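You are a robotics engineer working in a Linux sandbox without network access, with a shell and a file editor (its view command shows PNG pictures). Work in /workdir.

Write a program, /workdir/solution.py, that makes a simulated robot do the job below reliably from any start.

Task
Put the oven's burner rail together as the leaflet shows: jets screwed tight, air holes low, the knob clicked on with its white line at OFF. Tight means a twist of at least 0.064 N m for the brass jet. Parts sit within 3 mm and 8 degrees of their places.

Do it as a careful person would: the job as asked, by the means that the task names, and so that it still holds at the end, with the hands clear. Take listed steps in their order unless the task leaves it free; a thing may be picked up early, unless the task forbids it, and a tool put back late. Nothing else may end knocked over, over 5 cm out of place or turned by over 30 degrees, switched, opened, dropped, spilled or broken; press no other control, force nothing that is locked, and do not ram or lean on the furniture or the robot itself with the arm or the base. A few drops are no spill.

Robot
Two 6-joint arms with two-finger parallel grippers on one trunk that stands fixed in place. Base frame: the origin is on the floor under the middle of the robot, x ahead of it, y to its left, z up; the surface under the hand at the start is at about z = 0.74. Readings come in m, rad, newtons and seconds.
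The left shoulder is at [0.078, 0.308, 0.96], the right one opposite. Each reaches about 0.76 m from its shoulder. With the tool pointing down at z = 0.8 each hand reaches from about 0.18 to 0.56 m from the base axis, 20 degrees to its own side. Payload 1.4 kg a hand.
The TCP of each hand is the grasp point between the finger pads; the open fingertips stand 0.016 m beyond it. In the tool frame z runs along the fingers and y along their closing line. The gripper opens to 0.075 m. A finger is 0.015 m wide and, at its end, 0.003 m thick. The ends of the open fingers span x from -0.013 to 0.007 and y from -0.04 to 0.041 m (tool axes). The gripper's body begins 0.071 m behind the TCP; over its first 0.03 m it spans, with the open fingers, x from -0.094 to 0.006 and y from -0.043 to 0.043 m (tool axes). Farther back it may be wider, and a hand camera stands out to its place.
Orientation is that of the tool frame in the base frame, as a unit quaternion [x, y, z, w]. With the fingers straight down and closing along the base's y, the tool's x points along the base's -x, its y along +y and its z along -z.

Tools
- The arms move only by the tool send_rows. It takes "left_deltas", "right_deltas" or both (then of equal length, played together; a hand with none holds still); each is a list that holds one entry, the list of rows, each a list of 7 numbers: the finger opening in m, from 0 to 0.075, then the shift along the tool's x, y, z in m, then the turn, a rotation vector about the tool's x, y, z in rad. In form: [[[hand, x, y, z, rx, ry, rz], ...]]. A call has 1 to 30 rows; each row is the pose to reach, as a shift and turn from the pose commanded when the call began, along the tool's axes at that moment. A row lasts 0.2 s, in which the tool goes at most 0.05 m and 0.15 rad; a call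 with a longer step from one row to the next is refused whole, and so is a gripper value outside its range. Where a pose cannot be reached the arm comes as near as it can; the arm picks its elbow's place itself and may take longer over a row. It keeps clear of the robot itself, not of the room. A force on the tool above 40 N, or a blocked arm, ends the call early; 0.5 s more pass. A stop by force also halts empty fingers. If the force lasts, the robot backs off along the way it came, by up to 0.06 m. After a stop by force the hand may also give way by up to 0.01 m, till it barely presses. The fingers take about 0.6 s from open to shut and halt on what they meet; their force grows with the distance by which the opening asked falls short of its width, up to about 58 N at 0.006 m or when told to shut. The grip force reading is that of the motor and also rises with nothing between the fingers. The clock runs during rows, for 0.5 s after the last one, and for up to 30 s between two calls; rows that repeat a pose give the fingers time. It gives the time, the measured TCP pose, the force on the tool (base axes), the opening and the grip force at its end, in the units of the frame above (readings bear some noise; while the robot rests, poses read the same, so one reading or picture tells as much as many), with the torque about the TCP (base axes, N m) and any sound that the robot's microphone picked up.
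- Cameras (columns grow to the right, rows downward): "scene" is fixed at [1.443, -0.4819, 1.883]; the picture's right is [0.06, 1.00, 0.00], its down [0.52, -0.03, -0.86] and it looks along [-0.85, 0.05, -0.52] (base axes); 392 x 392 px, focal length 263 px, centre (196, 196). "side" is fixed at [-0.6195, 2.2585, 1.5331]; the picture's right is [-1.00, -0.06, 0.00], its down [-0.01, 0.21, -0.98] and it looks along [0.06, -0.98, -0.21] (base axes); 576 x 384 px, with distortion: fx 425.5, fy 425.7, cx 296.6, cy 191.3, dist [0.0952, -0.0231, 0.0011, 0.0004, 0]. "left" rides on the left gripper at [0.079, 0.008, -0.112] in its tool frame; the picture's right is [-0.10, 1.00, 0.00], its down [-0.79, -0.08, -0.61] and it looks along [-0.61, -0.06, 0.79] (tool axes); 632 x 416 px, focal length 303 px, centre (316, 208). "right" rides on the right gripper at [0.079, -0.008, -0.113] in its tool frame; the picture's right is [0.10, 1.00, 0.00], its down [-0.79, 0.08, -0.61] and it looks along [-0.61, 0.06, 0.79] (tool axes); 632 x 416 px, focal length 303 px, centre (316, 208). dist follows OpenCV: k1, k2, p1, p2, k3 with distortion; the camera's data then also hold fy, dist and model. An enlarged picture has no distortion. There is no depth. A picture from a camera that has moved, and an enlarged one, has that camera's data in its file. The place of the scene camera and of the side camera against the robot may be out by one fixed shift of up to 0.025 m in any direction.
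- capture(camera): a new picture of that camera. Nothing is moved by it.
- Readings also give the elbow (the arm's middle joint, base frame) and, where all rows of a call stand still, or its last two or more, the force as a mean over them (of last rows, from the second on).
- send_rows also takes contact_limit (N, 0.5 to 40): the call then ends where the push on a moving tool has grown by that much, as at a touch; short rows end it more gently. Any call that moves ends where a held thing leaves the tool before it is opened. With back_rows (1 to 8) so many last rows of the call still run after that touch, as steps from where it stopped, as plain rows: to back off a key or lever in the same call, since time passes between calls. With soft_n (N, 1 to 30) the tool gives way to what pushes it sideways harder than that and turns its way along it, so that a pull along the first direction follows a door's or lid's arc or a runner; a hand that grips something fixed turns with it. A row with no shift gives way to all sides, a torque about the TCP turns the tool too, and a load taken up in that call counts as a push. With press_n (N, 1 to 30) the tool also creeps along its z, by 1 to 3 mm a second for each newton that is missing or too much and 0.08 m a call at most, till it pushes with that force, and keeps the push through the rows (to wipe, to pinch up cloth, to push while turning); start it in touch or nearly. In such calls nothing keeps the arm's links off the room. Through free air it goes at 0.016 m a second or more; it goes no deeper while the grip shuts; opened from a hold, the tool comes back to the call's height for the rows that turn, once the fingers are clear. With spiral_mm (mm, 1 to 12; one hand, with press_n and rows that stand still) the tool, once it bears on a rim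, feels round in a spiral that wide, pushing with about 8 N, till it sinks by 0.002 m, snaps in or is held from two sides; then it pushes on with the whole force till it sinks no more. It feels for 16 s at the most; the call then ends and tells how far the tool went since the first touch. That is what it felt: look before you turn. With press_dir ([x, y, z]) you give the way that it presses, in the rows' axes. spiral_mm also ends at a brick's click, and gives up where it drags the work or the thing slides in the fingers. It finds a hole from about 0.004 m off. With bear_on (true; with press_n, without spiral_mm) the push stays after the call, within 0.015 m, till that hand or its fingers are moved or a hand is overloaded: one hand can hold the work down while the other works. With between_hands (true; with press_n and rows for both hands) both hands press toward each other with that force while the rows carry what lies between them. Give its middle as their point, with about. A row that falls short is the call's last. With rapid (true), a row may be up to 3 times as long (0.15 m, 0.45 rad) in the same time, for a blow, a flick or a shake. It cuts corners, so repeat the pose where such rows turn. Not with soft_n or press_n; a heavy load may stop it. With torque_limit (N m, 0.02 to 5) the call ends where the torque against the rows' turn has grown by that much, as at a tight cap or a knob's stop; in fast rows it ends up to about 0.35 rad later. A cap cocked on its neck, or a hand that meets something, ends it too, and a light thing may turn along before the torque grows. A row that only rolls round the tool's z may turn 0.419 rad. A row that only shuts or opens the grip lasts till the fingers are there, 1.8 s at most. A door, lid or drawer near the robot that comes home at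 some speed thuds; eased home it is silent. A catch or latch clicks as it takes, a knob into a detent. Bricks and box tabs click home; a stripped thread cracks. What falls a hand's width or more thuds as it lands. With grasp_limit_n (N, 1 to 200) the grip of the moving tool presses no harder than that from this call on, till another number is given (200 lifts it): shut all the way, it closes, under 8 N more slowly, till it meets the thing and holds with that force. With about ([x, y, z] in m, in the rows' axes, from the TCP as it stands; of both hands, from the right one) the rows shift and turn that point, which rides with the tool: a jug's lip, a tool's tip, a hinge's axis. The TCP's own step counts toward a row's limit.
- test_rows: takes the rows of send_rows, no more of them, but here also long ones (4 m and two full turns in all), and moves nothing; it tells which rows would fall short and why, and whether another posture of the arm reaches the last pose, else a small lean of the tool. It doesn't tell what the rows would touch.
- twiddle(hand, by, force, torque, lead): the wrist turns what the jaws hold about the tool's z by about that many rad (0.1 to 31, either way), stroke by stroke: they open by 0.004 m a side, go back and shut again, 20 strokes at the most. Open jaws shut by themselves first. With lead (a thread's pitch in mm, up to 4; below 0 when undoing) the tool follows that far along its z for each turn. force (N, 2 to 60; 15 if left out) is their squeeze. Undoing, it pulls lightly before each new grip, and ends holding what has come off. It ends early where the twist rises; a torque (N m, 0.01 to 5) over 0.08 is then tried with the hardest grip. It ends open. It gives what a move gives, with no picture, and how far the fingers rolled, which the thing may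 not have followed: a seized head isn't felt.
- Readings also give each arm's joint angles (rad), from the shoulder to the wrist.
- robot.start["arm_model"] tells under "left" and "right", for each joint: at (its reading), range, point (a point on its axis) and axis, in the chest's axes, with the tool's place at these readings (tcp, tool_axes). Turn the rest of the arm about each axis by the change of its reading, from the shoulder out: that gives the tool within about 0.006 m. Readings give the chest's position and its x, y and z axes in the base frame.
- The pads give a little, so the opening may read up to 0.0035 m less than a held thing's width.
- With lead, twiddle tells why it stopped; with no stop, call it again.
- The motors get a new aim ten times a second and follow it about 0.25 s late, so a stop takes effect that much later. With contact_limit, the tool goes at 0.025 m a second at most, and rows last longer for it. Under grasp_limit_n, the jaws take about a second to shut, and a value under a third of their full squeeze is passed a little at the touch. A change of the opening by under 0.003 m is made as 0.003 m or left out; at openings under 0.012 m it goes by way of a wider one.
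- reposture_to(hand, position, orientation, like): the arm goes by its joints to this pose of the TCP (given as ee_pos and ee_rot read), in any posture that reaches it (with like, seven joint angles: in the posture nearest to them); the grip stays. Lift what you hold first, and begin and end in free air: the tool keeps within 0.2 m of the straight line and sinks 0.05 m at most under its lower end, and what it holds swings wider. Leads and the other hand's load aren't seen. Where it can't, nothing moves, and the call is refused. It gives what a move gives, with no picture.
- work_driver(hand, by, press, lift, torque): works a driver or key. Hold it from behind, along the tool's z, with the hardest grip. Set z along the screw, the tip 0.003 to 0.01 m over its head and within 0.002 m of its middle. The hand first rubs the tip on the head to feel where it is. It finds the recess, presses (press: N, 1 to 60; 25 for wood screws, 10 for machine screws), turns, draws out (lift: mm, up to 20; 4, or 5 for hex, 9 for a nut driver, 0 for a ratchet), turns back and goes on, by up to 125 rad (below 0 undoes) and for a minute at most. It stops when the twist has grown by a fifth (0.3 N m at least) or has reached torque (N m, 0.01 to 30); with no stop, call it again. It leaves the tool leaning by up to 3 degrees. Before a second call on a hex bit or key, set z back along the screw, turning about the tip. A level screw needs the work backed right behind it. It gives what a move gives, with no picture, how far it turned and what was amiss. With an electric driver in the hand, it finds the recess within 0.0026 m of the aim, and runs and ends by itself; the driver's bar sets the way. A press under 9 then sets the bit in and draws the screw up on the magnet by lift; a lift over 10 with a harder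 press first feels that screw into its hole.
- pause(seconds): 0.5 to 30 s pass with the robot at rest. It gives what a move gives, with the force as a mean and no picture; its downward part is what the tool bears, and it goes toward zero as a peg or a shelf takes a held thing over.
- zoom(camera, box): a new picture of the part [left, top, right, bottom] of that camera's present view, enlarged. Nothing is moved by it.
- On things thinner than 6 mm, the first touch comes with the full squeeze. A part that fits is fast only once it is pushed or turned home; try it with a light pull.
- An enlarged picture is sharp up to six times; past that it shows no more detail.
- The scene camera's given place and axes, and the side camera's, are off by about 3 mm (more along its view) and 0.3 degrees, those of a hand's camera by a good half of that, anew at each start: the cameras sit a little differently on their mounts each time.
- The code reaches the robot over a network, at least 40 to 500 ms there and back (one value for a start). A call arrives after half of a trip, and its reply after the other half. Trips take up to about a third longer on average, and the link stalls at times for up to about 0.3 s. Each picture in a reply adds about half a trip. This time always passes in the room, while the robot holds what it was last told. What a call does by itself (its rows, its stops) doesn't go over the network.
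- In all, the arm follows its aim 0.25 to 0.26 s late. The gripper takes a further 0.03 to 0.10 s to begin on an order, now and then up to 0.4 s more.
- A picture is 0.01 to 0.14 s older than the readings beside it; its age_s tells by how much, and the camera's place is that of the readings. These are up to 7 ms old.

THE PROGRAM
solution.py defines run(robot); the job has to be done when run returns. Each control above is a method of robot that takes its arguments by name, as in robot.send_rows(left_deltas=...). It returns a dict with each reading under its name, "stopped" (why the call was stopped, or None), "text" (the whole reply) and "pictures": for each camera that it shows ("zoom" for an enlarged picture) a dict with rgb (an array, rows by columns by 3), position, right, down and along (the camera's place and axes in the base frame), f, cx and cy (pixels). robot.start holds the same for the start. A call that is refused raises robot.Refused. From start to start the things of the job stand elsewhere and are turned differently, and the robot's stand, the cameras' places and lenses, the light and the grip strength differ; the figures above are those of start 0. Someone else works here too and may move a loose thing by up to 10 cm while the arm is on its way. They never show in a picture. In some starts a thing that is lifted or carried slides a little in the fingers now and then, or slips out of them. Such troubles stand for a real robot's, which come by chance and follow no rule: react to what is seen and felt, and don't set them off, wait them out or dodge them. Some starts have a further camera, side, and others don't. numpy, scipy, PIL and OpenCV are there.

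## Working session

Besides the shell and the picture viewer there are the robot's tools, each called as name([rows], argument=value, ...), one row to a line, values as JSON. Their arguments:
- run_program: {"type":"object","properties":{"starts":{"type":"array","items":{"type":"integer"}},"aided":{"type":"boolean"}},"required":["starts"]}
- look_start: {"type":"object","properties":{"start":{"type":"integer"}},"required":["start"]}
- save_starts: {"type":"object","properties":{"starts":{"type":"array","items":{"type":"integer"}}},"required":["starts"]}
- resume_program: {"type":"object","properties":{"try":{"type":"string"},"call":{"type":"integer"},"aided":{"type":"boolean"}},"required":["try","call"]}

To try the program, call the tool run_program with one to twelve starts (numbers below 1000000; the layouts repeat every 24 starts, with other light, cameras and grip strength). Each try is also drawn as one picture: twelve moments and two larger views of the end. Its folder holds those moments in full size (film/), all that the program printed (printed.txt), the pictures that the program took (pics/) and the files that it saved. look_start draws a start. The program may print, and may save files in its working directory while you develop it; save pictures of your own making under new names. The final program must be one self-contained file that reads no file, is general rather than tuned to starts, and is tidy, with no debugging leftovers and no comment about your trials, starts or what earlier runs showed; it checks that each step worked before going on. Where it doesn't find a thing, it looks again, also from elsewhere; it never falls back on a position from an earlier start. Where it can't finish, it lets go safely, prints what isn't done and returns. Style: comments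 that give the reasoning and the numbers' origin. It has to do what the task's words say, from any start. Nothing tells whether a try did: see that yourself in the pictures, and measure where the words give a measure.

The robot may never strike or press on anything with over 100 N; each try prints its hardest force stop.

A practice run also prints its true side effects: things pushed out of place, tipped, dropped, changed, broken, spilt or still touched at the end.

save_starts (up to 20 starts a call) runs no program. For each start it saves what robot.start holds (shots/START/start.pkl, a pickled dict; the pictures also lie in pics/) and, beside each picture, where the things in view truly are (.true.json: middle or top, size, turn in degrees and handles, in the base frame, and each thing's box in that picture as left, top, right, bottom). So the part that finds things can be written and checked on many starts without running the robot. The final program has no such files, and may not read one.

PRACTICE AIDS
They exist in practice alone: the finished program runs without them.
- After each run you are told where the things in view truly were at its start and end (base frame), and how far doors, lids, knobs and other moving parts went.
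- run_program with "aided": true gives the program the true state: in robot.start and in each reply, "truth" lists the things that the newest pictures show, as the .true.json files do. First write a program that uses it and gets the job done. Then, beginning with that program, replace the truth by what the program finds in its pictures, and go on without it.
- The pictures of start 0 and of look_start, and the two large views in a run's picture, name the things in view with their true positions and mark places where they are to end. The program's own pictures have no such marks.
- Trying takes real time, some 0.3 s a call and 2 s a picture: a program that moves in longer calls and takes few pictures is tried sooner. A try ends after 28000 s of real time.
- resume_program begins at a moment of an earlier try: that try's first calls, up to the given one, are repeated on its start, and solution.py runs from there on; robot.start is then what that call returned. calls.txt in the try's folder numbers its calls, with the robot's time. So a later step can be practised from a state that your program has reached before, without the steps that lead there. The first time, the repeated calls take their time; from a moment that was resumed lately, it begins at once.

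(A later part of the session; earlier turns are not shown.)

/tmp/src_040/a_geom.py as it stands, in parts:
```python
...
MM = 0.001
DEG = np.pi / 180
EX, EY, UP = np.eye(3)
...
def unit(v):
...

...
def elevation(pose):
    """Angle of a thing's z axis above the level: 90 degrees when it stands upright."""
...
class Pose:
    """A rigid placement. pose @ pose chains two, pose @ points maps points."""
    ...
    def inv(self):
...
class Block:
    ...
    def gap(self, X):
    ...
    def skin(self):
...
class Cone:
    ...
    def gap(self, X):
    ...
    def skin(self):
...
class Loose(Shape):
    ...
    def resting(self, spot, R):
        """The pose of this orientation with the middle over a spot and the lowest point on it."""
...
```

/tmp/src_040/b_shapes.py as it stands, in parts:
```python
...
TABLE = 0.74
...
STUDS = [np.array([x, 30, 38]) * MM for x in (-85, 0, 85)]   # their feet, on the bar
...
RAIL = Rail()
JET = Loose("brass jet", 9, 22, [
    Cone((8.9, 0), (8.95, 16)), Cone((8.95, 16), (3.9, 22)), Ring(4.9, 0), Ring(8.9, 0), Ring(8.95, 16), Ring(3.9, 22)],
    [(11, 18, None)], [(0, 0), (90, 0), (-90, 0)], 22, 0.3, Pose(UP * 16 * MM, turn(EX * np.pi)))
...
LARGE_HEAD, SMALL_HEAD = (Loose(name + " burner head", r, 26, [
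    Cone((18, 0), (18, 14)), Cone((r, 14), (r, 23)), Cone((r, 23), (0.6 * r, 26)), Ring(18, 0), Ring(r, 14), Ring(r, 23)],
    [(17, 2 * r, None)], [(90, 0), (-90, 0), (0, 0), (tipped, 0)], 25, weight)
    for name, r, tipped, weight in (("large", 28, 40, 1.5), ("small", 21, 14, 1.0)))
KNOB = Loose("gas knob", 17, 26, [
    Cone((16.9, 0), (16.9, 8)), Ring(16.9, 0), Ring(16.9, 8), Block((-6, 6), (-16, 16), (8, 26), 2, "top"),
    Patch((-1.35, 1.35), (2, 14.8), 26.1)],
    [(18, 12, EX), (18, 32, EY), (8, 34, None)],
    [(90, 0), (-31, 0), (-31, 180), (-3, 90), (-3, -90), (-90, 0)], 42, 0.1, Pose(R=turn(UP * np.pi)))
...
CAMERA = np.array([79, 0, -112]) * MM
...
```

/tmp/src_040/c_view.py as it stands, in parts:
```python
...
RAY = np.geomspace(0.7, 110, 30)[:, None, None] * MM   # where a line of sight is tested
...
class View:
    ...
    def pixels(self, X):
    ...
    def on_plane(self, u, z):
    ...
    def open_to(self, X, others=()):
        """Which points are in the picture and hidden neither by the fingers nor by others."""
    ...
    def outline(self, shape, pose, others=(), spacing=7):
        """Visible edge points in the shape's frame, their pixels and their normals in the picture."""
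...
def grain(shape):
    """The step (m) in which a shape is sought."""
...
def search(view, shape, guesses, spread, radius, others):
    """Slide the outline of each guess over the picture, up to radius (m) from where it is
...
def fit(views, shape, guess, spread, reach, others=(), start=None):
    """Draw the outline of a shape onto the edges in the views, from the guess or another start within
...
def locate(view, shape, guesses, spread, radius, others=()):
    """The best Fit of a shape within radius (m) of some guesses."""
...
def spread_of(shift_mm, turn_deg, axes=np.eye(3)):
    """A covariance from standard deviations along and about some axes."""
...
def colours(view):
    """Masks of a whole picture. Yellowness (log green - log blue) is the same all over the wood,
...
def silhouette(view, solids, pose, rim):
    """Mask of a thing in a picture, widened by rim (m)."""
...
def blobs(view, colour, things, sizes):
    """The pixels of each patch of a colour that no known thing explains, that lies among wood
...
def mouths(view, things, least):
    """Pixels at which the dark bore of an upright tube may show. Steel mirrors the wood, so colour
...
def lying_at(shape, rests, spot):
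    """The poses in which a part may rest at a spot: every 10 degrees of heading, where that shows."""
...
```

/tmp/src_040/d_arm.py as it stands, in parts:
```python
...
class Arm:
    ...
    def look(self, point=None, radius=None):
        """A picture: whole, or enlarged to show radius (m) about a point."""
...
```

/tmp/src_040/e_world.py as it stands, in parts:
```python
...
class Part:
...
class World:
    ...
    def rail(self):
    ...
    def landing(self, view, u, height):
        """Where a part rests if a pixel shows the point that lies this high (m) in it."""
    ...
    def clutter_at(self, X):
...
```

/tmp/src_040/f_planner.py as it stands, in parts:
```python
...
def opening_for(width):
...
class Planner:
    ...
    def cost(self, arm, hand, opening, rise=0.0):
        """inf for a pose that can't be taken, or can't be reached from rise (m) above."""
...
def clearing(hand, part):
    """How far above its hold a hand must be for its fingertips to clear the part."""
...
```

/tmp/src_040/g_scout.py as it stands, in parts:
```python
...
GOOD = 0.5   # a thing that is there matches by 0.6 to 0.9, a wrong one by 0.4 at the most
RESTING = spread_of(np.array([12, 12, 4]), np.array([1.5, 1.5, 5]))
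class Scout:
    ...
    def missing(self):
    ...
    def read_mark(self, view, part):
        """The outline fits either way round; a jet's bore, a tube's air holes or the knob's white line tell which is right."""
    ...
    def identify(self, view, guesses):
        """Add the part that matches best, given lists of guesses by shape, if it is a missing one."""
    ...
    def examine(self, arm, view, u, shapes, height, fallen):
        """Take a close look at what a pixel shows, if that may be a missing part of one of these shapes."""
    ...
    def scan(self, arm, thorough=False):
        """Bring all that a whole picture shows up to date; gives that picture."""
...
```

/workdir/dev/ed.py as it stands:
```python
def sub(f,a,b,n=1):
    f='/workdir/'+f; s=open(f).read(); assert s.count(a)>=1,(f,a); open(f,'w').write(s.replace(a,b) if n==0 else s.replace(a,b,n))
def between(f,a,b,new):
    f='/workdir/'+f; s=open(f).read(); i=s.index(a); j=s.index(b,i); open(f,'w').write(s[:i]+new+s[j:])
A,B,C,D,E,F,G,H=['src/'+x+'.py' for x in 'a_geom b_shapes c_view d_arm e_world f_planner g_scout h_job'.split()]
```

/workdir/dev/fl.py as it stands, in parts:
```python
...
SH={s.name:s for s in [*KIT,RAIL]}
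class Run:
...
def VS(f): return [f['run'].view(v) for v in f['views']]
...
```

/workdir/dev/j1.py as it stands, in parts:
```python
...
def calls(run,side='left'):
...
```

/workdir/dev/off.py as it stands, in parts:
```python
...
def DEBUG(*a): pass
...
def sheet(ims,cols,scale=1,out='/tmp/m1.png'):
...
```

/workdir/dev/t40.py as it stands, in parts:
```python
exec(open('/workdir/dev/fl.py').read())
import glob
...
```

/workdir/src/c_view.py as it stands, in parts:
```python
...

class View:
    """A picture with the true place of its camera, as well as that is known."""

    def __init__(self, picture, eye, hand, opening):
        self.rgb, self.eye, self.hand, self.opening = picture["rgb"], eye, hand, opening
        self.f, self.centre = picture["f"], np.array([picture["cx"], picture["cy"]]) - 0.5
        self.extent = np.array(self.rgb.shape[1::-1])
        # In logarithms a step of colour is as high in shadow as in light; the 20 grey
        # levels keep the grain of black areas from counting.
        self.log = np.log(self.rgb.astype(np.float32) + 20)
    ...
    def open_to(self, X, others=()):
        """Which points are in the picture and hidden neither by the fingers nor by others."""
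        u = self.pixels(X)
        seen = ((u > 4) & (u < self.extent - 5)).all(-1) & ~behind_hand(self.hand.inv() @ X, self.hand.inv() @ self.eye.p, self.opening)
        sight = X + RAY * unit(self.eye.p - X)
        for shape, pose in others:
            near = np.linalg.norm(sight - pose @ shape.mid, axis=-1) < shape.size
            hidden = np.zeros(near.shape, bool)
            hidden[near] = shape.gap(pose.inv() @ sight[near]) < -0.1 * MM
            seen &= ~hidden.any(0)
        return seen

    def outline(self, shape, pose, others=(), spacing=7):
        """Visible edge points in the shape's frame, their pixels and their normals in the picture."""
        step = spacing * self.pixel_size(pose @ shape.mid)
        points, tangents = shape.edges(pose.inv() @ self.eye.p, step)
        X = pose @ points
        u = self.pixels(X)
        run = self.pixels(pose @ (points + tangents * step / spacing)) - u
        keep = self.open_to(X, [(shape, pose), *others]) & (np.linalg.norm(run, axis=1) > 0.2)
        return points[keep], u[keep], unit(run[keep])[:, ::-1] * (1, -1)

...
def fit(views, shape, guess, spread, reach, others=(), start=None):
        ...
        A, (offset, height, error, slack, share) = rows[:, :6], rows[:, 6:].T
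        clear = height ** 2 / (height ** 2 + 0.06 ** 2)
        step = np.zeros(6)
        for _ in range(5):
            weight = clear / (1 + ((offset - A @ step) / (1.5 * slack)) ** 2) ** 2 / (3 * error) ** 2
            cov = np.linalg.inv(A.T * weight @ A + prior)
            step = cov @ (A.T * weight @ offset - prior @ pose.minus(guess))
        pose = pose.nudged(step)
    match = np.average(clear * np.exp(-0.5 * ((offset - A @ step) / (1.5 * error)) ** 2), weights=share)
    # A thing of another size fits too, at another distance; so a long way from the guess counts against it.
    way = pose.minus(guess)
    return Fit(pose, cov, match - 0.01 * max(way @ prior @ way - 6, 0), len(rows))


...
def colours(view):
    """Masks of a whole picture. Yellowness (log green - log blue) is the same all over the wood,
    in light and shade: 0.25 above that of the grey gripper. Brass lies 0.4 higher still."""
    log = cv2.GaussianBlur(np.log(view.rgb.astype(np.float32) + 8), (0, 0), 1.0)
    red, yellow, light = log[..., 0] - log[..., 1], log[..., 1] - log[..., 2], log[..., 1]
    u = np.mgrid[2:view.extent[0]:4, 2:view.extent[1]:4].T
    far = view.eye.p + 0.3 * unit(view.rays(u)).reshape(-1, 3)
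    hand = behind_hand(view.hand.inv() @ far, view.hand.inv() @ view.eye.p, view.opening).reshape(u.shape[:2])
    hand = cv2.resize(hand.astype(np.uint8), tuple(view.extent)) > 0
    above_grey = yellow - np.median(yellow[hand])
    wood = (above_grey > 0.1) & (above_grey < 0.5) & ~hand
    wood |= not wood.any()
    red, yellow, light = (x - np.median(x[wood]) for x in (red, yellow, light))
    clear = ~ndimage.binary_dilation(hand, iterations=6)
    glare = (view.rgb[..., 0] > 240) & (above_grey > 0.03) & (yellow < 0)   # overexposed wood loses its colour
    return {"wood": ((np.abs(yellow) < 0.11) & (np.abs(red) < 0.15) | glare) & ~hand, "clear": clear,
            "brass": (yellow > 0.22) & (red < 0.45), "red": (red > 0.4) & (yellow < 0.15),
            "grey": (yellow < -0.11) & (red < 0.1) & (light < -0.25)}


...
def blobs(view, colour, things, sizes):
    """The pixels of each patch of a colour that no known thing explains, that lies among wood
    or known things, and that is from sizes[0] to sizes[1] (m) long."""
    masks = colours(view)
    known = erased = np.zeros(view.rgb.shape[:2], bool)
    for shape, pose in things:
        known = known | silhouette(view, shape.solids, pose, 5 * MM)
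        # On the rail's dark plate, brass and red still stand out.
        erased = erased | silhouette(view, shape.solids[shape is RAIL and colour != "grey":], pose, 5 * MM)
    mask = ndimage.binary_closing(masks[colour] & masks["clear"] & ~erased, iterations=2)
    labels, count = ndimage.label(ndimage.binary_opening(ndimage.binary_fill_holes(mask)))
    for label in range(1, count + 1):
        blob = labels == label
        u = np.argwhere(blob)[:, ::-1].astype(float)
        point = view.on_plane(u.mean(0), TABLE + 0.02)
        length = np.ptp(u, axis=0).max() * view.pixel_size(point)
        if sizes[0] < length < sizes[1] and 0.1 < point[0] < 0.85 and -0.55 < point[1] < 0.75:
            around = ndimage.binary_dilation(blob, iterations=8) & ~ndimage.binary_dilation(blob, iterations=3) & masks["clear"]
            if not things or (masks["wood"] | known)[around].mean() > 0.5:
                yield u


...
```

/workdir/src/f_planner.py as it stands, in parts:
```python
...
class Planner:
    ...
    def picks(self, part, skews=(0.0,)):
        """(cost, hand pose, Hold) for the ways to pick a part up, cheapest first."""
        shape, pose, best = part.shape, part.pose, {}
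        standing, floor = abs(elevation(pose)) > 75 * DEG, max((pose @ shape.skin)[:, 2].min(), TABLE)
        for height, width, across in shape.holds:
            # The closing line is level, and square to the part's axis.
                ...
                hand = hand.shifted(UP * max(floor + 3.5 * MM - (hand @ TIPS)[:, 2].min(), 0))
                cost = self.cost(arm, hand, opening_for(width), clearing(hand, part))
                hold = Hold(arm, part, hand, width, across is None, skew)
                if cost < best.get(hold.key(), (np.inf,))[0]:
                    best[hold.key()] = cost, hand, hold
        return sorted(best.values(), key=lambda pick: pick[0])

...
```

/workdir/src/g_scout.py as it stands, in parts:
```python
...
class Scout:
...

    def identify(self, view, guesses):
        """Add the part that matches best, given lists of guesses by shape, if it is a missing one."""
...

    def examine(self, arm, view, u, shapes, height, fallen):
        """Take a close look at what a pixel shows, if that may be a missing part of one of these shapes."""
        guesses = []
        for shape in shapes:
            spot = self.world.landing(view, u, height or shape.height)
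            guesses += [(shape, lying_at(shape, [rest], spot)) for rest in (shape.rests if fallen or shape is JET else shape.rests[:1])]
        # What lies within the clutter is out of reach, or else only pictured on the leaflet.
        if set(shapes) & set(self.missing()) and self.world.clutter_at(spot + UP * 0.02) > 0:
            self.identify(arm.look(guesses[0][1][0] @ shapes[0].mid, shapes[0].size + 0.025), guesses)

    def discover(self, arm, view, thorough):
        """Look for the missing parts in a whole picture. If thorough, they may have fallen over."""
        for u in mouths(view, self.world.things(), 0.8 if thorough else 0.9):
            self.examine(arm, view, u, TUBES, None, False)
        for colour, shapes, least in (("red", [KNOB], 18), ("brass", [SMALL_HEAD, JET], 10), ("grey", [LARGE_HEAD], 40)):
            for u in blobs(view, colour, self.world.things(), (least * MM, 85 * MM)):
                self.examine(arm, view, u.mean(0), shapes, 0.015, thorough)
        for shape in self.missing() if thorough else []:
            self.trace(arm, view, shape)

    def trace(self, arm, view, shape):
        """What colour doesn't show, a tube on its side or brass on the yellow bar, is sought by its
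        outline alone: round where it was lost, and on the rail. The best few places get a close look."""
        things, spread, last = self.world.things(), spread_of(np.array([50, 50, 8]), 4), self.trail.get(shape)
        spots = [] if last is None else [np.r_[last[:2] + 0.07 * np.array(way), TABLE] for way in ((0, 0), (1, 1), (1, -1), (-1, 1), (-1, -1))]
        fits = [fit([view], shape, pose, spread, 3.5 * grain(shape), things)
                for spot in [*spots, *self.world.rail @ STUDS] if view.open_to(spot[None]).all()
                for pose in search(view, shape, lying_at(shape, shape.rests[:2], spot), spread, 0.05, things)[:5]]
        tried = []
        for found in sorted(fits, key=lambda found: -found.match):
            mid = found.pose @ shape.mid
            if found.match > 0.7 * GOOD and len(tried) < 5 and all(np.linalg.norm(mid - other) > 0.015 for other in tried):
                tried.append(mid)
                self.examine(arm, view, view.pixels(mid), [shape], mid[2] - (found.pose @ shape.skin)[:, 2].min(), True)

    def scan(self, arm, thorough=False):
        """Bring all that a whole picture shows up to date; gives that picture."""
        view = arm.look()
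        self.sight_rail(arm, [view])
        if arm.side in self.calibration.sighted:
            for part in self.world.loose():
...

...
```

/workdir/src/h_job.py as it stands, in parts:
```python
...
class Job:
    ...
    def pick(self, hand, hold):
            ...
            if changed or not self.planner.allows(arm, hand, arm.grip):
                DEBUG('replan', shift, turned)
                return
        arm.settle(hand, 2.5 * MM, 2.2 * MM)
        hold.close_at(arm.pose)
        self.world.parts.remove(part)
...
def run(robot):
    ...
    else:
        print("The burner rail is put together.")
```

```bash
cd /workdir; python3 - <<'E'
exec(open('/workdir/dev/ed.py').read())
# line of sight as a function of its own
sub(C,'''class View:
    """A picture with''','''def screened(X, eye, things):
    """Which points these things hide from an eye."""
    sight, screen = X + RAY * unit(eye - X), np.zeros(len(X), bool)
    for shape, pose in things:
        near = np.linalg.norm(sight - pose @ shape.mid, axis=-1) < shape.size
        if near.any():
            hidden = np.zeros(near.shape, bool)
            hidden[near] = shape.gap(pose.inv() @ sight[near]) < -0.1 * MM
            screen |= hidden.any(0)
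    return screen


class View:
    """A picture with''')
between(C,"        sight = X + RAY * unit(self.eye.p - X)\n","    def outline(","        return seen & ~screened(X, self.eye.p, others)\n\n")
sub(C,'''    match = np.average(clear * np.exp(-0.5 * ((offset - A @ step) / (1.5 * error)) ** 2), weights=share)
''','''    on_edge = clear * np.exp(-0.5 * ((offset - A @ step) / (1.5 * error)) ** 2)
    match = np.average(on_edge, weights=share)
    if shape in TUBES and abs(elevation(pose)) < 30 * DEG:   # any two parallel lines match its sides; its ends must too
        match = min(match, np.average(on_edge, weights=share * (unit(A[:, :3]) @ pose.R[:, 2]) ** 2 + 1e-9))
''')
sub(C,'''    return {"wood": ((np.abs(yellow) < 0.11) & (np.abs(red) < 0.15) | glare) & ~hand, "clear": clear,
''','''    wood = ((np.abs(yellow) < 0.11) & (np.abs(red) < 0.15) | glare) & ~hand
    return {"wood": wood, "not wood": ~wood, "clear": clear,
''')
sub(C,'shape is RAIL and colour != "grey"','shape is RAIL and colour in ("brass", "red")')
# planner: the part must show from above it
sub(F,'''                cost = self.cost(arm, hand, opening_for(width), clearing(hand, part))
''','''                cost = self.cost(arm, hand, opening_for(width), clearing(hand, part))
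                if np.isfinite(cost):   # the last look at it is from just above
                    cost += 8 * max(screened(skin, hand @ CAMERA + UP * clearing(hand, part), self.world.things(part)).mean() - 0.2, 0)
''')
sub(F,'''        shape, pose, best = part.shape, part.pose, {}
        standing, floor = abs(elevation(pose)) > 75 * DEG, max((pose @ shape.skin)[:, 2].min(), TABLE)
''','''        shape, pose, skin, best = part.shape, part.pose, part.pose @ part.shape.skin, {}
        standing, floor = abs(elevation(pose)) > 75 * DEG, max(skin[:, 2].min(), TABLE)
''')
sub(H,'''                DEBUG('replan', shift, turned)
''','''                DEBUG('replan', shift, turned)
                if close or not changed:   # so that the same plan doesn't come up for ever
                    self.planner.troubled.append(self.bound_for)
''')
between(G,"    def identify(","    def scan(",'''    def examine(self, arm, view, u, shapes, height, fallen):
        """A close look at what a pixel shows, if that may be a missing part of one of these shapes.
        height: of that point in the part. Gives (match, Part, close view) for the shape that fits best."""
        guesses = []
        for shape in shapes:
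            spot = self.world.landing(view, u, height or shape.height)
            guesses += [(shape, lying_at(shape, [rest], spot)) for rest in (shape.rests if fallen or shape is JET else shape.rests[:1])]
        # What lies within the clutter is out of reach, or else only pictured on the leaflet.
        if set(shapes).isdisjoint(self.missing()) or self.world.clutter_at(spot + UP * 0.02) <= 0:
            return None
        close = arm.look(guesses[0][1][0] @ shapes[0].mid, shapes[0].size + 0.025)
        fits = [(locate(close, shape, poses, RESTING, 0.02, self.world.things()), shape) for shape, poses in guesses]
        found, shape = max(fits, key=lambda entry: entry[0].match * (entry[0].count > 25))
        DEBUG('identify', Part(shape, found.pose), found)
        return found.match, Part(shape, found.pose), close

    def adopt(self, finds):
        """Add those of some examined parts that are missing and sure enough, the best first."""
        for match, part, view in sorted(filter(None, finds), key=lambda find: -find[0]):
            # The same thing is seen up to 25 mm apart from two sides, and a piece of a known part may pass for a smaller one.
            twin = any(other.shape is part.shape and np.linalg.norm(other.mid - part.mid) < 0.025 for other in self.world.parts)
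            own = silhouette(view, part.shape.solids, part.pose, 0)
            covered = any((own & silhouette(view, other.shape.solids, other.pose, 4 * MM)).sum() > 0.7 * own.sum() for other in self.world.parts)
            # Heads and knob match by over 0.7, and other squat things by up to 0.6. Where a part has
            # been given up before, it may have been such a look-alike.
            doubts = sum(np.linalg.norm(place - part.mid) < 0.025 for place in self.doubts)
            sure = match > GOOD + 0.14 * (part.shape.radius > 0.015) + 0.06 * min(doubts, 2)
            if sure and part.shape in self.missing() and not twin and not covered:
                self.world.parts.append(part)
                self.read_mark(view, part)

    def discover(self, arm, view, thorough):
        """Look for the missing parts in a whole picture. If thorough, they may have fallen over."""
        things = self.world.things()
        finds = [self.examine(arm, view, u, TUBES, None, False) for u in mouths(view, things, 0.8 if thorough else 0.9)]
        # A tube on its side mirrors the room rather than the wood.
        for colour, shapes, least in [("red", [KNOB], 18), ("brass", BRASS, 10), ("grey", [LARGE_HEAD], 40), ("not wood", TUBES, 22)][:3 + thorough]:
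            for u in blobs(view, colour, things, (least * MM, shapes[0].height + 0.06)):
                finds.append(self.examine(arm, view, u.mean(0), shapes, 0.015, thorough))
        self.adopt(finds)
        for shape in self.missing() if thorough else []:
            self.adopt(self.trace(arm, view, shape))

    def trace(self, arm, view, shape):
        """What colour doesn't set apart, such as brass on the yellow bar, is sought by its outline
        alone: round where it was lost, and on the rail. The best few places are examined."""
        things, spread, last = self.world.things(), spread_of(np.array([50, 50, 8]), 4), self.trail.get(shape)
        spots = [] if last is None else [np.r_[last[:2] + 0.07 * np.array(way), TABLE] for way in ((0, 0), (1, 1), (1, -1), (-1, 1), (-1, -1))]
        spots += list(self.world.rail @ [*STUDS, *((x * MM, -25 * MM, 10 * MM) for x in (-90, -20, 100))])
        fits = [fit([view], shape, pose, spread, 3.5 * grain(shape), things) for spot in spots if view.open_to(spot[None]).all()
                for pose in search(view, shape, lying_at(shape, shape.rests[:2], spot), spread, 0.05, things)[:5]]
        alike, tried = next(group for group in (TUBES, BRASS, [shape]) if shape in group), []
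        for found in sorted(fits, key=lambda found: -found.match):
            mid = found.pose @ shape.mid
            if found.match > 0.7 * GOOD and len(tried) < 5 and all(np.linalg.norm(mid - other) > 0.015 for other in tried):
                tried.append(mid)
                yield self.examine(arm, view, view.pixels(mid), alike, mid[2] - (found.pose @ shape.skin)[:, 2].min(), True)

''')
sub(B,"KIT = {","BRASS = [SMALL_HEAD, JET]\nKIT = {")
E
grep -n "def between" -A6 dev/ed.py; sed -n 36,42p dev/off.py; grep -n "identify" dev/*.py | cut -c1-90 | head
```

```text
3:def between(f,a,b,new):
4-    f='/workdir/'+f; s=open(f).read(); i=s.index(a); j=s.index(b,i); open(f,'w').write(s[:i]+new+s[j:])
5-A,B,C,D,E,F,G,H=['src/'+x+'.py' for x in 'a_geom b_shapes c_view d_arm e_world f_planner g_scout h_job'.split()]
def surveyed(st,verbose=False):
    R=Fake(f'/workdir/runs/020_start{st}'); cal=Calibration(); W=World(cal); S=Scout(W); A={s:Arm(R,s,cal) for s in('left','right')}
    views=[];o=''
    for side,last in R.stops():
        arm=A[side]; arm.take(last); v=arm.look(); F=S.sight_rail(arm,[v]); o+=' %d'%(F is not None)
        if side in cal.sighted: views.append(v)
    return R,W,A,views,o
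dev/dbg.py:18:    elif k in('check','identify'):
dev/t23.py:6:        m=re.match(r'(\d+) \d+s (identify|check) (\w+) (-?[\d.]+) n(\d+) (\[.
dev/t23.py:9:        kind=m[2] if m[2]=='identify' else 'close' if 'True' in m[8] else 'fa
dev/t23.py:13:for kind in('identify','close','far'):
dev/t25.py:4:    if a<=f['call']<=b and f['by'] in('discover','identify'):
dev/t26.py:4:    if f['call'] in(516,541) and f['by'] in('identify',) and f['match']>0.5:
dev/t30.py:6:        if f['shape']=='brass jet' and f['by'] in('check','identify','measure
dev/t32.py:6:        if 'tube' in f['shape'] and f['by'] in('check','identify','measure_ho
dev/t40.py:18:        if 'tube' not in f['shape'] or f['by'] not in('identify','check','st
```

```bash
cd /workdir; export OMP_NUM_THREADS=1; cat > dev/t41.py <<'E'
exec(open('/workdir/dev/fl.py').read())
ims=[]
for run in sys.argv[1:]:
    R=Run(run); seen=set()
    for f in R.fits:
        c=f['views'][0][0]
        if f['by']!='sight_rail' or R.calls[c][0]!='capture' or c in seen or len(f['views'])>1: continue
        seen.add(c); T=R.calls[c][2].get('truth',[]); L=[t for t in T if 'tube' in t['name'] and t.get('tilt',0)>45]
        if not L: continue
        v=VS(f)[0]; rail=Pose(*f['pose'])
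        things=[(RAIL,rail)]+[(SH[t['name']],SH[t['name']].resting(np.r_[t['centre'][:2],t['centre'][2]-SH[t['name']].height/2],np.eye(3))) for t in T if t['name'] in SH and t['name']!='burner rail' and t not in L]
        B=[v.on_plane(u.mean(0),TABLE+.015) for u in blobs(v,'not wood',things,(.022,.135))]
        d=[np.linalg.norm(b-L[0]['centre'])*1e3 for b in B]; vis=v.open_to(np.array([L[0]['centre']]),things)[0]
        print(run[-3:],c,'vis' if vis else 'hid','%.0f'%(np.linalg.norm(L[0]['centre']-v.eye.p)*1e3),np.round(sorted(d)).astype(int).tolist(),end='; ')
        if vis and (not d or min(d)>25):
            im=v.rgb.copy(); m=colours(v)['not wood']; im[m]=im[m]*.5+(0,0,120); cv2.circle(im,tuple(v.pixels(np.array(L[0]['centre'])).astype(int)),40,(0,255,0),1); cv2.putText(im,str(c),(5,20),0,.7,(0,255,0),2); ims.append(im)
if ims: sheet(ims[:9],3,.8)
E
python3 dev/t41.py 040_start155 040_start160 035_start94 032_start65
```

```text
155 419 vis 320 [237, 254]; 155 423 hid 416 [250, 403, 527]; 155 461 hid 398 [265, 384, 560]; 155 502 hid 321 [35]; 155 520 vis 246 []; 155 523 vis 242 []; 155 530 hid 341 [256]; 155 538 vis 330 [277]; 155 544 vis 317 []; 155 558 hid 323 [362]; 155 565 vis 336 [394]; 155 579 hid 322 [28]; 155 619 vis 213 [8, 222, 253, 318]; 155 632 vis 288 [6, 219, 272, 278, 282, 322]; 160 513 vis 297 [4, 208, 228, 260, 282, 352]; 160 569 hid 255 []; 160 576 hid 251 [201]; 160 653 vis 231 [8, 153]; 160 814 hid 376 [405, 468, 498]; 160 818 hid 303 [400]; 160 835 vis 358 [6, 163, 290, 429]; 160 839 vis 345 [8]; 160 985 hid 338 [522]; 160 1007 vis 359 [6, 163, 292, 430]; 160 1011 vis 325 [9]; 160 1060 hid 333 [512]; 160 1197 vis 358 [6, 163, 287, 427]; 160 1201 vis 327 [14]; 160 1274 hid 337 [518]; 160 1300 vis 327 [15]; 160 1373 hid 337 [518]; 160 1394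 vis 354 [6, 165, 288]; 160 1398 hid 300 []; 160 1417 hid 376 [394, 465, 493]; 160 1423 vis 447 [7, 211, 220, 238, 324, 543]; 160 1429 hid 308 []; 160 1434 vis 476 [11]; 160 1439 hid 354 []; t94 505 vis 266 [191, 335]; t94 510 vis 260 [194, 339]; t94 515 vis 261 [196]; t94 520 vis 258 [192, 342]; t94 525 vis 261 [196]; t94 530 vis 256 [194, 343]; t94 535 vis 257 [193]; t94 540 vis 262 [196]; t94 556 vis 211 [209, 242, 268]; t65 621 vis 275 [6, 367, 392]; t65 625 vis 294 [5, 345]; t65 632 vis 271 [6, 341]; t65 639 vis 302 [5, 107, 355]; t65 645 vis 275 [7, 243]; 
```

```bash
cd /workdir; ls; ls dev; wc src/*.py; cat src/a_geom.py src/b_shapes.py
```

```text
dev
pics
runs
shots
solution.py
src
start0
a1.py
a2.py
a3.py
a4.py
ba0.py
ba1.py
base.py
c1.py
c2.py
dbg.py
e1.py
e10.py
e11.py
e12.py
e13.py
e14.py
e15.py
e16.py
e2.py
e3.py
e4.py
e5.py
e6.py
e7.py
e8.py
e9.py
ed.py
fitrec.py
fl.py
j1.py
j2.py
j3.py
k1.py
k2.py
k3.py
kin.py
layouts.py
lib.py
mk.sh
mont.py
off.py
own.py
pic.py
rec.py
rep.py
replay.py
s.sh
t1.py
t10.py
t11.py
t12.py
t13.py
t14.py
t15.py
t16.py
t17.py
t18.py
t2.py
t20.py
t21.py
t22.py
t23.py
t24.py
t25.py
t26.py
t27.py
t28.py
t29.py
t3.py
t30.py
t31.py
t32.py
t33.py
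t4.py
t40.py
t41.py
t5.py
t6.py
t7.py
t8.py
t9.py
v.sh
v1.py
v2.py
v3.py
x_drop.py
x_drop2.py
x_knob.py
x_skew.py
   219   1150   8127 src/a_geom.py
    88    849   5125 src/b_shapes.py
   317   2413  17261 src/c_view.py
   306   1999  15845 src/d_arm.py
   107    685   5420 src/e_world.py
   272   2067  15473 src/f_planner.py
   217   1824  13915 src/g_scout.py
   432   2633  22771 src/h_job.py
  1958  13620 103937 total
import collections
import contextlib
import functools
import itertools

import cv2
import numpy as np
from scipy import ndimage, signal
from scipy.spatial import Delaunay, KDTree
from scipy.spatial.transform import Rotation

MM = 0.001
DEG = np.pi / 180
EX, EY, UP = np.eye(3)


# ---------------------------------------------------------------------------- geometry

def turn(vector):
    return Rotation.from_rotvec(vector).as_matrix()


def turn_vector(R):
    return Rotation.from_matrix(R).as_rotvec()


def unit(v):
    return v / (np.linalg.norm(v, axis=-1, keepdims=True) + 1e-12)


def wrap(angle):
    return (angle + np.pi) % (2 * np.pi) - np.pi


def heading(v):
    return np.arctan2(v[1], v[0])


def level(angle):
    return np.array([np.cos(angle), np.sin(angle), 0.0])


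def elevation(pose):
    """Angle of a thing's z axis above the level: 90 degrees when it stands upright."""
    return np.arcsin(np.clip(pose.R[2, 2], -1, 1))


class Pose:
    """A rigid placement. pose @ pose chains two, pose @ points maps points."""

    def __init__(self, p=(0, 0, 0), R=np.eye(3)):
        self.p, self.R = np.array(p, float), R

    def __matmul__(self, other):
        if isinstance(other, Pose):
            return Pose(self @ other.p, self.R @ other.R)
        return np.asarray(other, float) @ self.R.T + self.p

    def inv(self):
        return Pose(-self.p @ self.R, self.R.T)

    def shifted(self, d):
        return Pose(self.p + d, self.R)

    def nudged(self, e):
        """Shifted by e[:3] and turned about its own origin by e[3:], in the outer axes."""
        return Pose(self.p + e[:3], turn(e[3:]) @ self.R)

    def swung(self, vector, about):
        Q = turn(vector)
        return Pose(about + Q @ (self.p - about), Q @ self.R)

    def minus(self, other):
        """The nudge that takes other to self."""
        return np.r_[self.p - other.p, turn_vector(self.R @ other.R.T)]


def stations(length, step):
    n = max(2, int(length / step))
    return (np.arange(n)[:, None] + 0.5) / n


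def line(a, b, step):
    a, b = np.asarray(a, float), np.asarray(b, float)
    points = a + stations(np.linalg.norm(b - a), step) * (b - a)
    return points, np.broadcast_to(unit(b - a), points.shape)


class Block:
    """A box with rounded edges, sizes in mm."""

    def __init__(self, xs, ys, zs, rounding=0.0, drawn="all"):
        lo, hi = np.array([xs, ys, zs], float).T * MM
        self.mid, self.half, self.r, self.drawn = (lo + hi) / 2, (hi - lo) / 2, rounding * MM, drawn

    def gap(self, X):
        d = np.abs(X - self.mid) - self.half + self.r
        return np.linalg.norm(np.maximum(d, 0), axis=-1) + np.minimum(d.max(-1), 0) - self.r

    def skin(self):
        return self.mid + self.half * np.array(list(itertools.product((-1, 1), repeat=3)))

    def edges(self, eye, step):
        """Only edges against the background: a rounded crease has no sharp line."""
        core = self.half - self.r
        for a, b, c in {"all": ((0, 1, 2), (1, 0, 2), (2, 0, 1)), "top": ((0, 1, 2), (1, 0, 2)), "none": ()}[self.drawn]:
            for sb, sc in ((1, 1), (-1, 1), (1, -1), (-1, -1))[:4 if self.drawn == "all" else 2]:
                p, run = self.mid.copy(), np.eye(3)[a] * core[a]
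                p[[b, c]] += sb * core[b], sc * core[c]
                vb, vc = sb * (eye - p)[b], sc * (eye - p)[c]
                if (vb > 0) != (vc > 0) and core[a] > MM:
                    p[[b, c]] += self.r * unit(np.array([sb * abs(vc), sc * abs(vb)]))
                    yield line(p - run, p + run, step)


class Cone:
    """An upright cylinder or cone from (radius, height) to (radius, height), in mm."""

    def __init__(self, foot, top, at=(0, 0)):
        (self.r0, self.z0), (self.r1, self.z1) = np.array([foot, top], float) * MM
        self.at = np.r_[at, 0] * MM
        self.slope = (self.r1 - self.r0) / (self.z1 - self.z0)

    def gap(self, X):
        X = X - self.at
        r, z, height = np.hypot(X[..., 0], X[..., 1]) - self.r0, X[..., 2] - self.z0, self.z1 - self.z0
        side = (r - self.slope * np.clip(z, 0, height)) / np.hypot(1, self.slope)
        nearest = np.clip((z + self.slope * r) / (1 + self.slope ** 2), 0, height)   # on the mantle
        return np.where(side > 0, np.hypot(r - self.slope * nearest, z - nearest), np.maximum(side, np.maximum(-z, z - height)))

    def skin(self):
        shares = np.linspace(0, 1, 2 + int((self.z1 - self.z0) / (15 * MM)))
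        return np.array([self.at + level(a) * (self.r0 + s * (self.r1 - self.r0)) + UP * (self.z0 + s * (self.z1 - self.z0))
                         for s in shares for a in np.arange(0, 360, 22.5) * DEG])

    def edges(self, eye, step):
        e = eye - self.at
        cos = (self.r0 + self.slope * (e[2] - self.z0)) / (np.hypot(e[0], e[1]) + 1e-9)
        for sign in (1, -1) if abs(cos) < 0.95 else ():
            out = level(heading(e) + sign * np.arccos(cos))
            yield line(self.at + out * self.r0 + UP * self.z0, self.at + out * self.r1 + UP * self.z1, step)


class Ring:
    """A level circle that shows as an edge (radius and height in mm)."""

    def __init__(self, r, z, at=(0, 0)):
        self.r, self.mid = r * MM, np.r_[at, z] * MM

    def edges(self, eye, step):
        a = 2 * np.pi * stations(2 * np.pi * self.r, min(step, self.r / 2))
        yield self.mid + self.r * (np.cos(a) * EX + np.sin(a) * EY), np.cos(a) * EY - np.sin(a) * EX


class Patch:
    """A printed level rectangle, in mm."""

    def __init__(self, xs, ys, z):
        self.corners = np.array([(xs[i], ys[j], z) for i, j in ((0, 0), (1, 0), (1, 1), (0, 1))]) * MM

    def edges(self, eye, step):
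        for k in range(4):
            yield line(self.corners[k - 1], self.corners[k], step)


class Placed:
    """A shape at a pose, as a piece of a larger one. It only hides other edges."""

    def __init__(self, shape, pose):
        self.shape, self.pose = shape, pose

    def gap(self, X):
        return self.shape.gap(self.pose.inv() @ X)

    def skin(self):
        return self.pose @ self.shape.skin

    def edges(self, eye, step):
        return ()


class Shape:
    """A thing as a set of such pieces, within a given radius of its z axis and a height."""

    def __init__(self, name, radius, height, pieces):
        self.name, self.radius, self.height, self.pieces = name, radius * MM, height * MM, pieces
        self.solids = [piece for piece in pieces if hasattr(piece, "gap")]
        self.skin = np.concatenate([solid.skin() for solid in self.solids])
        self.mid = UP * self.height / 2
        self.size = np.hypot(self.radius, self.height / 2)

    def gap(self, X):
        """Distance of points from the surface, negative inside."""
        return np.min([solid.gap(X) for solid in self.solids], axis=0)

    def edges(self, eye, step):
        found = [edge for piece in self.pieces for edge in piece.edges(eye, step)]
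        return tuple(np.concatenate(column) for column in zip(*found))

    def yellow(self, X):
        """Which edge points show as a step in yellowness."""
        return np.zeros(len(X), bool)


class Loose(Shape):
    """A loose part. holds: (height on its axis, width, direction of the closing line or None
    for any), in mm. rests: (elevation of its axis, turn about it) in which it can lie, the usual
    first. lean: how far it may lean when let go and still come to stand. Angles in degrees.
    weight: in N. flip: the half turn that only a mark on the part tells, if there is one."""

    def __init__(self, name, radius, height, pieces, holds, rests, lean, weight, flip=None):
        super().__init__(name, radius, height, pieces)
        self.rests, self.lean, self.weight, self.flip = np.array(rests) * DEG, lean * DEG, weight, flip
        self.holds = [(z * MM, width * MM, across) for z, width, across in holds]
        self.round = all(across is None for _, _, across in holds)

    def resting(self, spot, R):
        """The pose of this orientation with the middle over a spot and the lowest point on it."""
        return Pose(np.r_[spot[:2] - (R @ self.mid)[:2], spot[2] - (self.skin @ R[2]).min()], R)


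# ---------------------------------------------------------------------------- the things
# Sizes were measured in the hand cameras' pictures, weights by how far they make the arm sag.

TABLE = 0.74

# The rail's frame: x along the bar, y from the valve toward the bar (which is OFF), z = 0 on the table.
STUDS = [np.array([x, 30, 38]) * MM for x in (-85, 0, 85)]   # their feet, on the bar
SHAFT = np.array([42.6, -36, 29.5]) * MM                     # its foot, on the valve block


class Rail(Shape):
    BAR = Block((-120.2, 120.2), (12.7, 47.1), (10.3, 38.5), 4.3)

    def __init__(self, mounted=()):
        super().__init__("burner rail", 150, 47, [
            Block((-135, 135), (-65, 65), (0, 9.7), 1.5, "top"),   # base plate
            self.BAR,
            Block((14, 71), (-64.6, -7.6), (10, 28.9), 0, "none"),   # valve block ...
            Patch((13.7, 71.3), (-64.9, -7.3), 29.2),                # ... and its white top
            Patch((-110, -10), (-53.1, -17.1), 10.4),                # label
            Block((-136, -120), (22, 38), (15, 32), 0, "none"),      # brass inlet
            Block((38, 47), (-8, 13), (15, 26), 0, "none"),          # brass pipe to the valve
            Cone((2.9, 29), (2.9, 40), (42.6, -36)), Ring(1.9, 41.8, (42.6, -36)),
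            *(piece for x in (-85, 0, 85) for piece in
              (Cone((3.9, 38), (3.9, 46), (x, 30)), Ring(2.9, 47, (x, 30)), Ring(3.9, 38.3, (x, 30)))),
            *mounted])

    def yellow(self, X):
        """The bar's edges: by brightness, the leaflet's dark foot just behind them would pass for one."""
        return np.abs(self.BAR.gap(X)) < 0.05 * MM


RAIL = Rail()
JET = Loose("brass jet", 9, 22, [
    Cone((8.9, 0), (8.95, 16)), Cone((8.95, 16), (3.9, 22)), Ring(4.9, 0), Ring(8.9, 0), Ring(8.95, 16), Ring(3.9, 22)],
    [(11, 18, None)], [(0, 0), (90, 0), (-90, 0)], 22, 0.3, Pose(UP * 16 * MM, turn(EX * np.pi)))
LONG_TUBE, SHORT_TUBE = TUBES = [Loose(name + " mixer tube", 12.4, h, [
    Cone((12.35, 0), (12.35, h)), Ring(12.35, 0), Ring(9.4, 0), Ring(12.35, h), Ring(9.4, h)],
    [(z, 24.7, None) for z in heights], [(90, 0), (0, 0)], 8, h / 80, Pose(UP * h * MM, turn(EX * np.pi)))
    for name, h, heights in (("long", 75, (55, 38, 20)), ("short", 50, (36, 18)))]
AIR_HOLE, AIR_HOLE_RADIUS = 24 * MM, 3.95 * MM   # above a tube's lower end
LARGE_HEAD, SMALL_HEAD = (Loose(name + " burner head", r, 26, [
    Cone((18, 0), (18, 14)), Cone((r, 14), (r, 23)), Cone((r, 23), (0.6 * r, 26)), Ring(18, 0), Ring(r, 14), Ring(r, 23)],
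    [(17, 2 * r, None)], [(90, 0), (-90, 0), (0, 0), (tipped, 0)], 25, weight)
    for name, r, tipped, weight in (("large", 28, 40, 1.5), ("small", 21, 14, 1.0)))
KNOB = Loose("gas knob", 17, 26, [
    Cone((16.9, 0), (16.9, 8)), Ring(16.9, 0), Ring(16.9, 8), Block((-6, 6), (-16, 16), (8, 26), 2, "top"),
    Patch((-1.35, 1.35), (2, 14.8), 26.1)],
    [(18, 12, EX), (18, 32, EY), (8, 34, None)],
    [(90, 0), (-31, 0), (-31, 180), (-3, 90), (-3, -90), (-90, 0)], 42, 0.1, Pose(R=turn(UP * np.pi)))
BRASS = [SMALL_HEAD, JET]
KIT = {JET: 3, LONG_TUBE: 2, SHORT_TUBE: 1, LARGE_HEAD: 2, SMALL_HEAD: 1, KNOB: 1}

# The hand, in the tool frame.
PAD = np.array([1.2, 0, 11]) * MM                    # where a part's axis should cross the pads
TIPS = np.array([[7, 0, 16], [-4.5, 0, 16]]) * MM    # the corners of the fingers' ends
CAMERA = np.array([79, 0, -112]) * MM


def finger_gap(X, opening):
    """Distance of points from the fingers and the gripper's body, roughly."""
    x, y, z = X[..., 0], np.abs(X[..., 1]) - opening / 2, X[..., 2]
    back = 16 * MM - z
    finger = np.max([x - 7 * MM, (-x - 4.5 * MM - 0.92 * back) / 1.36, -x - 94 * MM, -y, y - 3 * MM - 0.3 * back, -back], axis=0)
    body = np.max([x - 9 * MM, -x - 94 * MM, np.abs(X[..., 1]) - 60 * MM, z + 58 * MM], axis=0)
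    return np.minimum(finger, body)


def behind_hand(X, eye, opening):
    """Which points the hand hides from its own camera."""
    length = np.linalg.norm(X - eye, axis=-1, keepdims=True)
    steps = np.linspace(0.07, 0.16, 31)[:, None, None]
    return (finger_gap(eye + np.minimum(steps, length - MM) * (X - eye) / length, opening) < 0.4 * MM).any(0)


@functools.lru_cache
def hand_skin(opening_mm):
    """Points on the hand, and the room that each needs: the tips are placed by sight, while an
    error of 3 degrees moves a point the more the farther back it is."""
    points = [(x, side * (opening_mm / 2 + y), 16 - back) for back in (0, 5, 12, 20, 30, 40, 52, 64, 76)
              for x in np.linspace(7, -4.5 - 0.92 * back, 2 + back // 12) for y in (0, 3 + 0.28 * back) for side in (1, -1)]
    points += [(x, y, z) for x in np.linspace(-94, 7, 8) for y in np.linspace(-45, 45, 7) for z in (-66, -85, -105, -130)
               if z == -66 or x in (-94, 7) or abs(y) == 45]
    around = unit(np.array([v for v in itertools.product((-1, 0, 1), repeat=3) if any(v)]))
    points = np.concatenate([np.array(points) * MM, CAMERA + around * (22, 28, 22) * MM, CAMERA - (0.04, 0, 0) + around * 16 * MM])
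    return points, 1.5 * MM + 0.05 * np.hypot(points[:, 0], points[:, 2] - 16 * MM)
```

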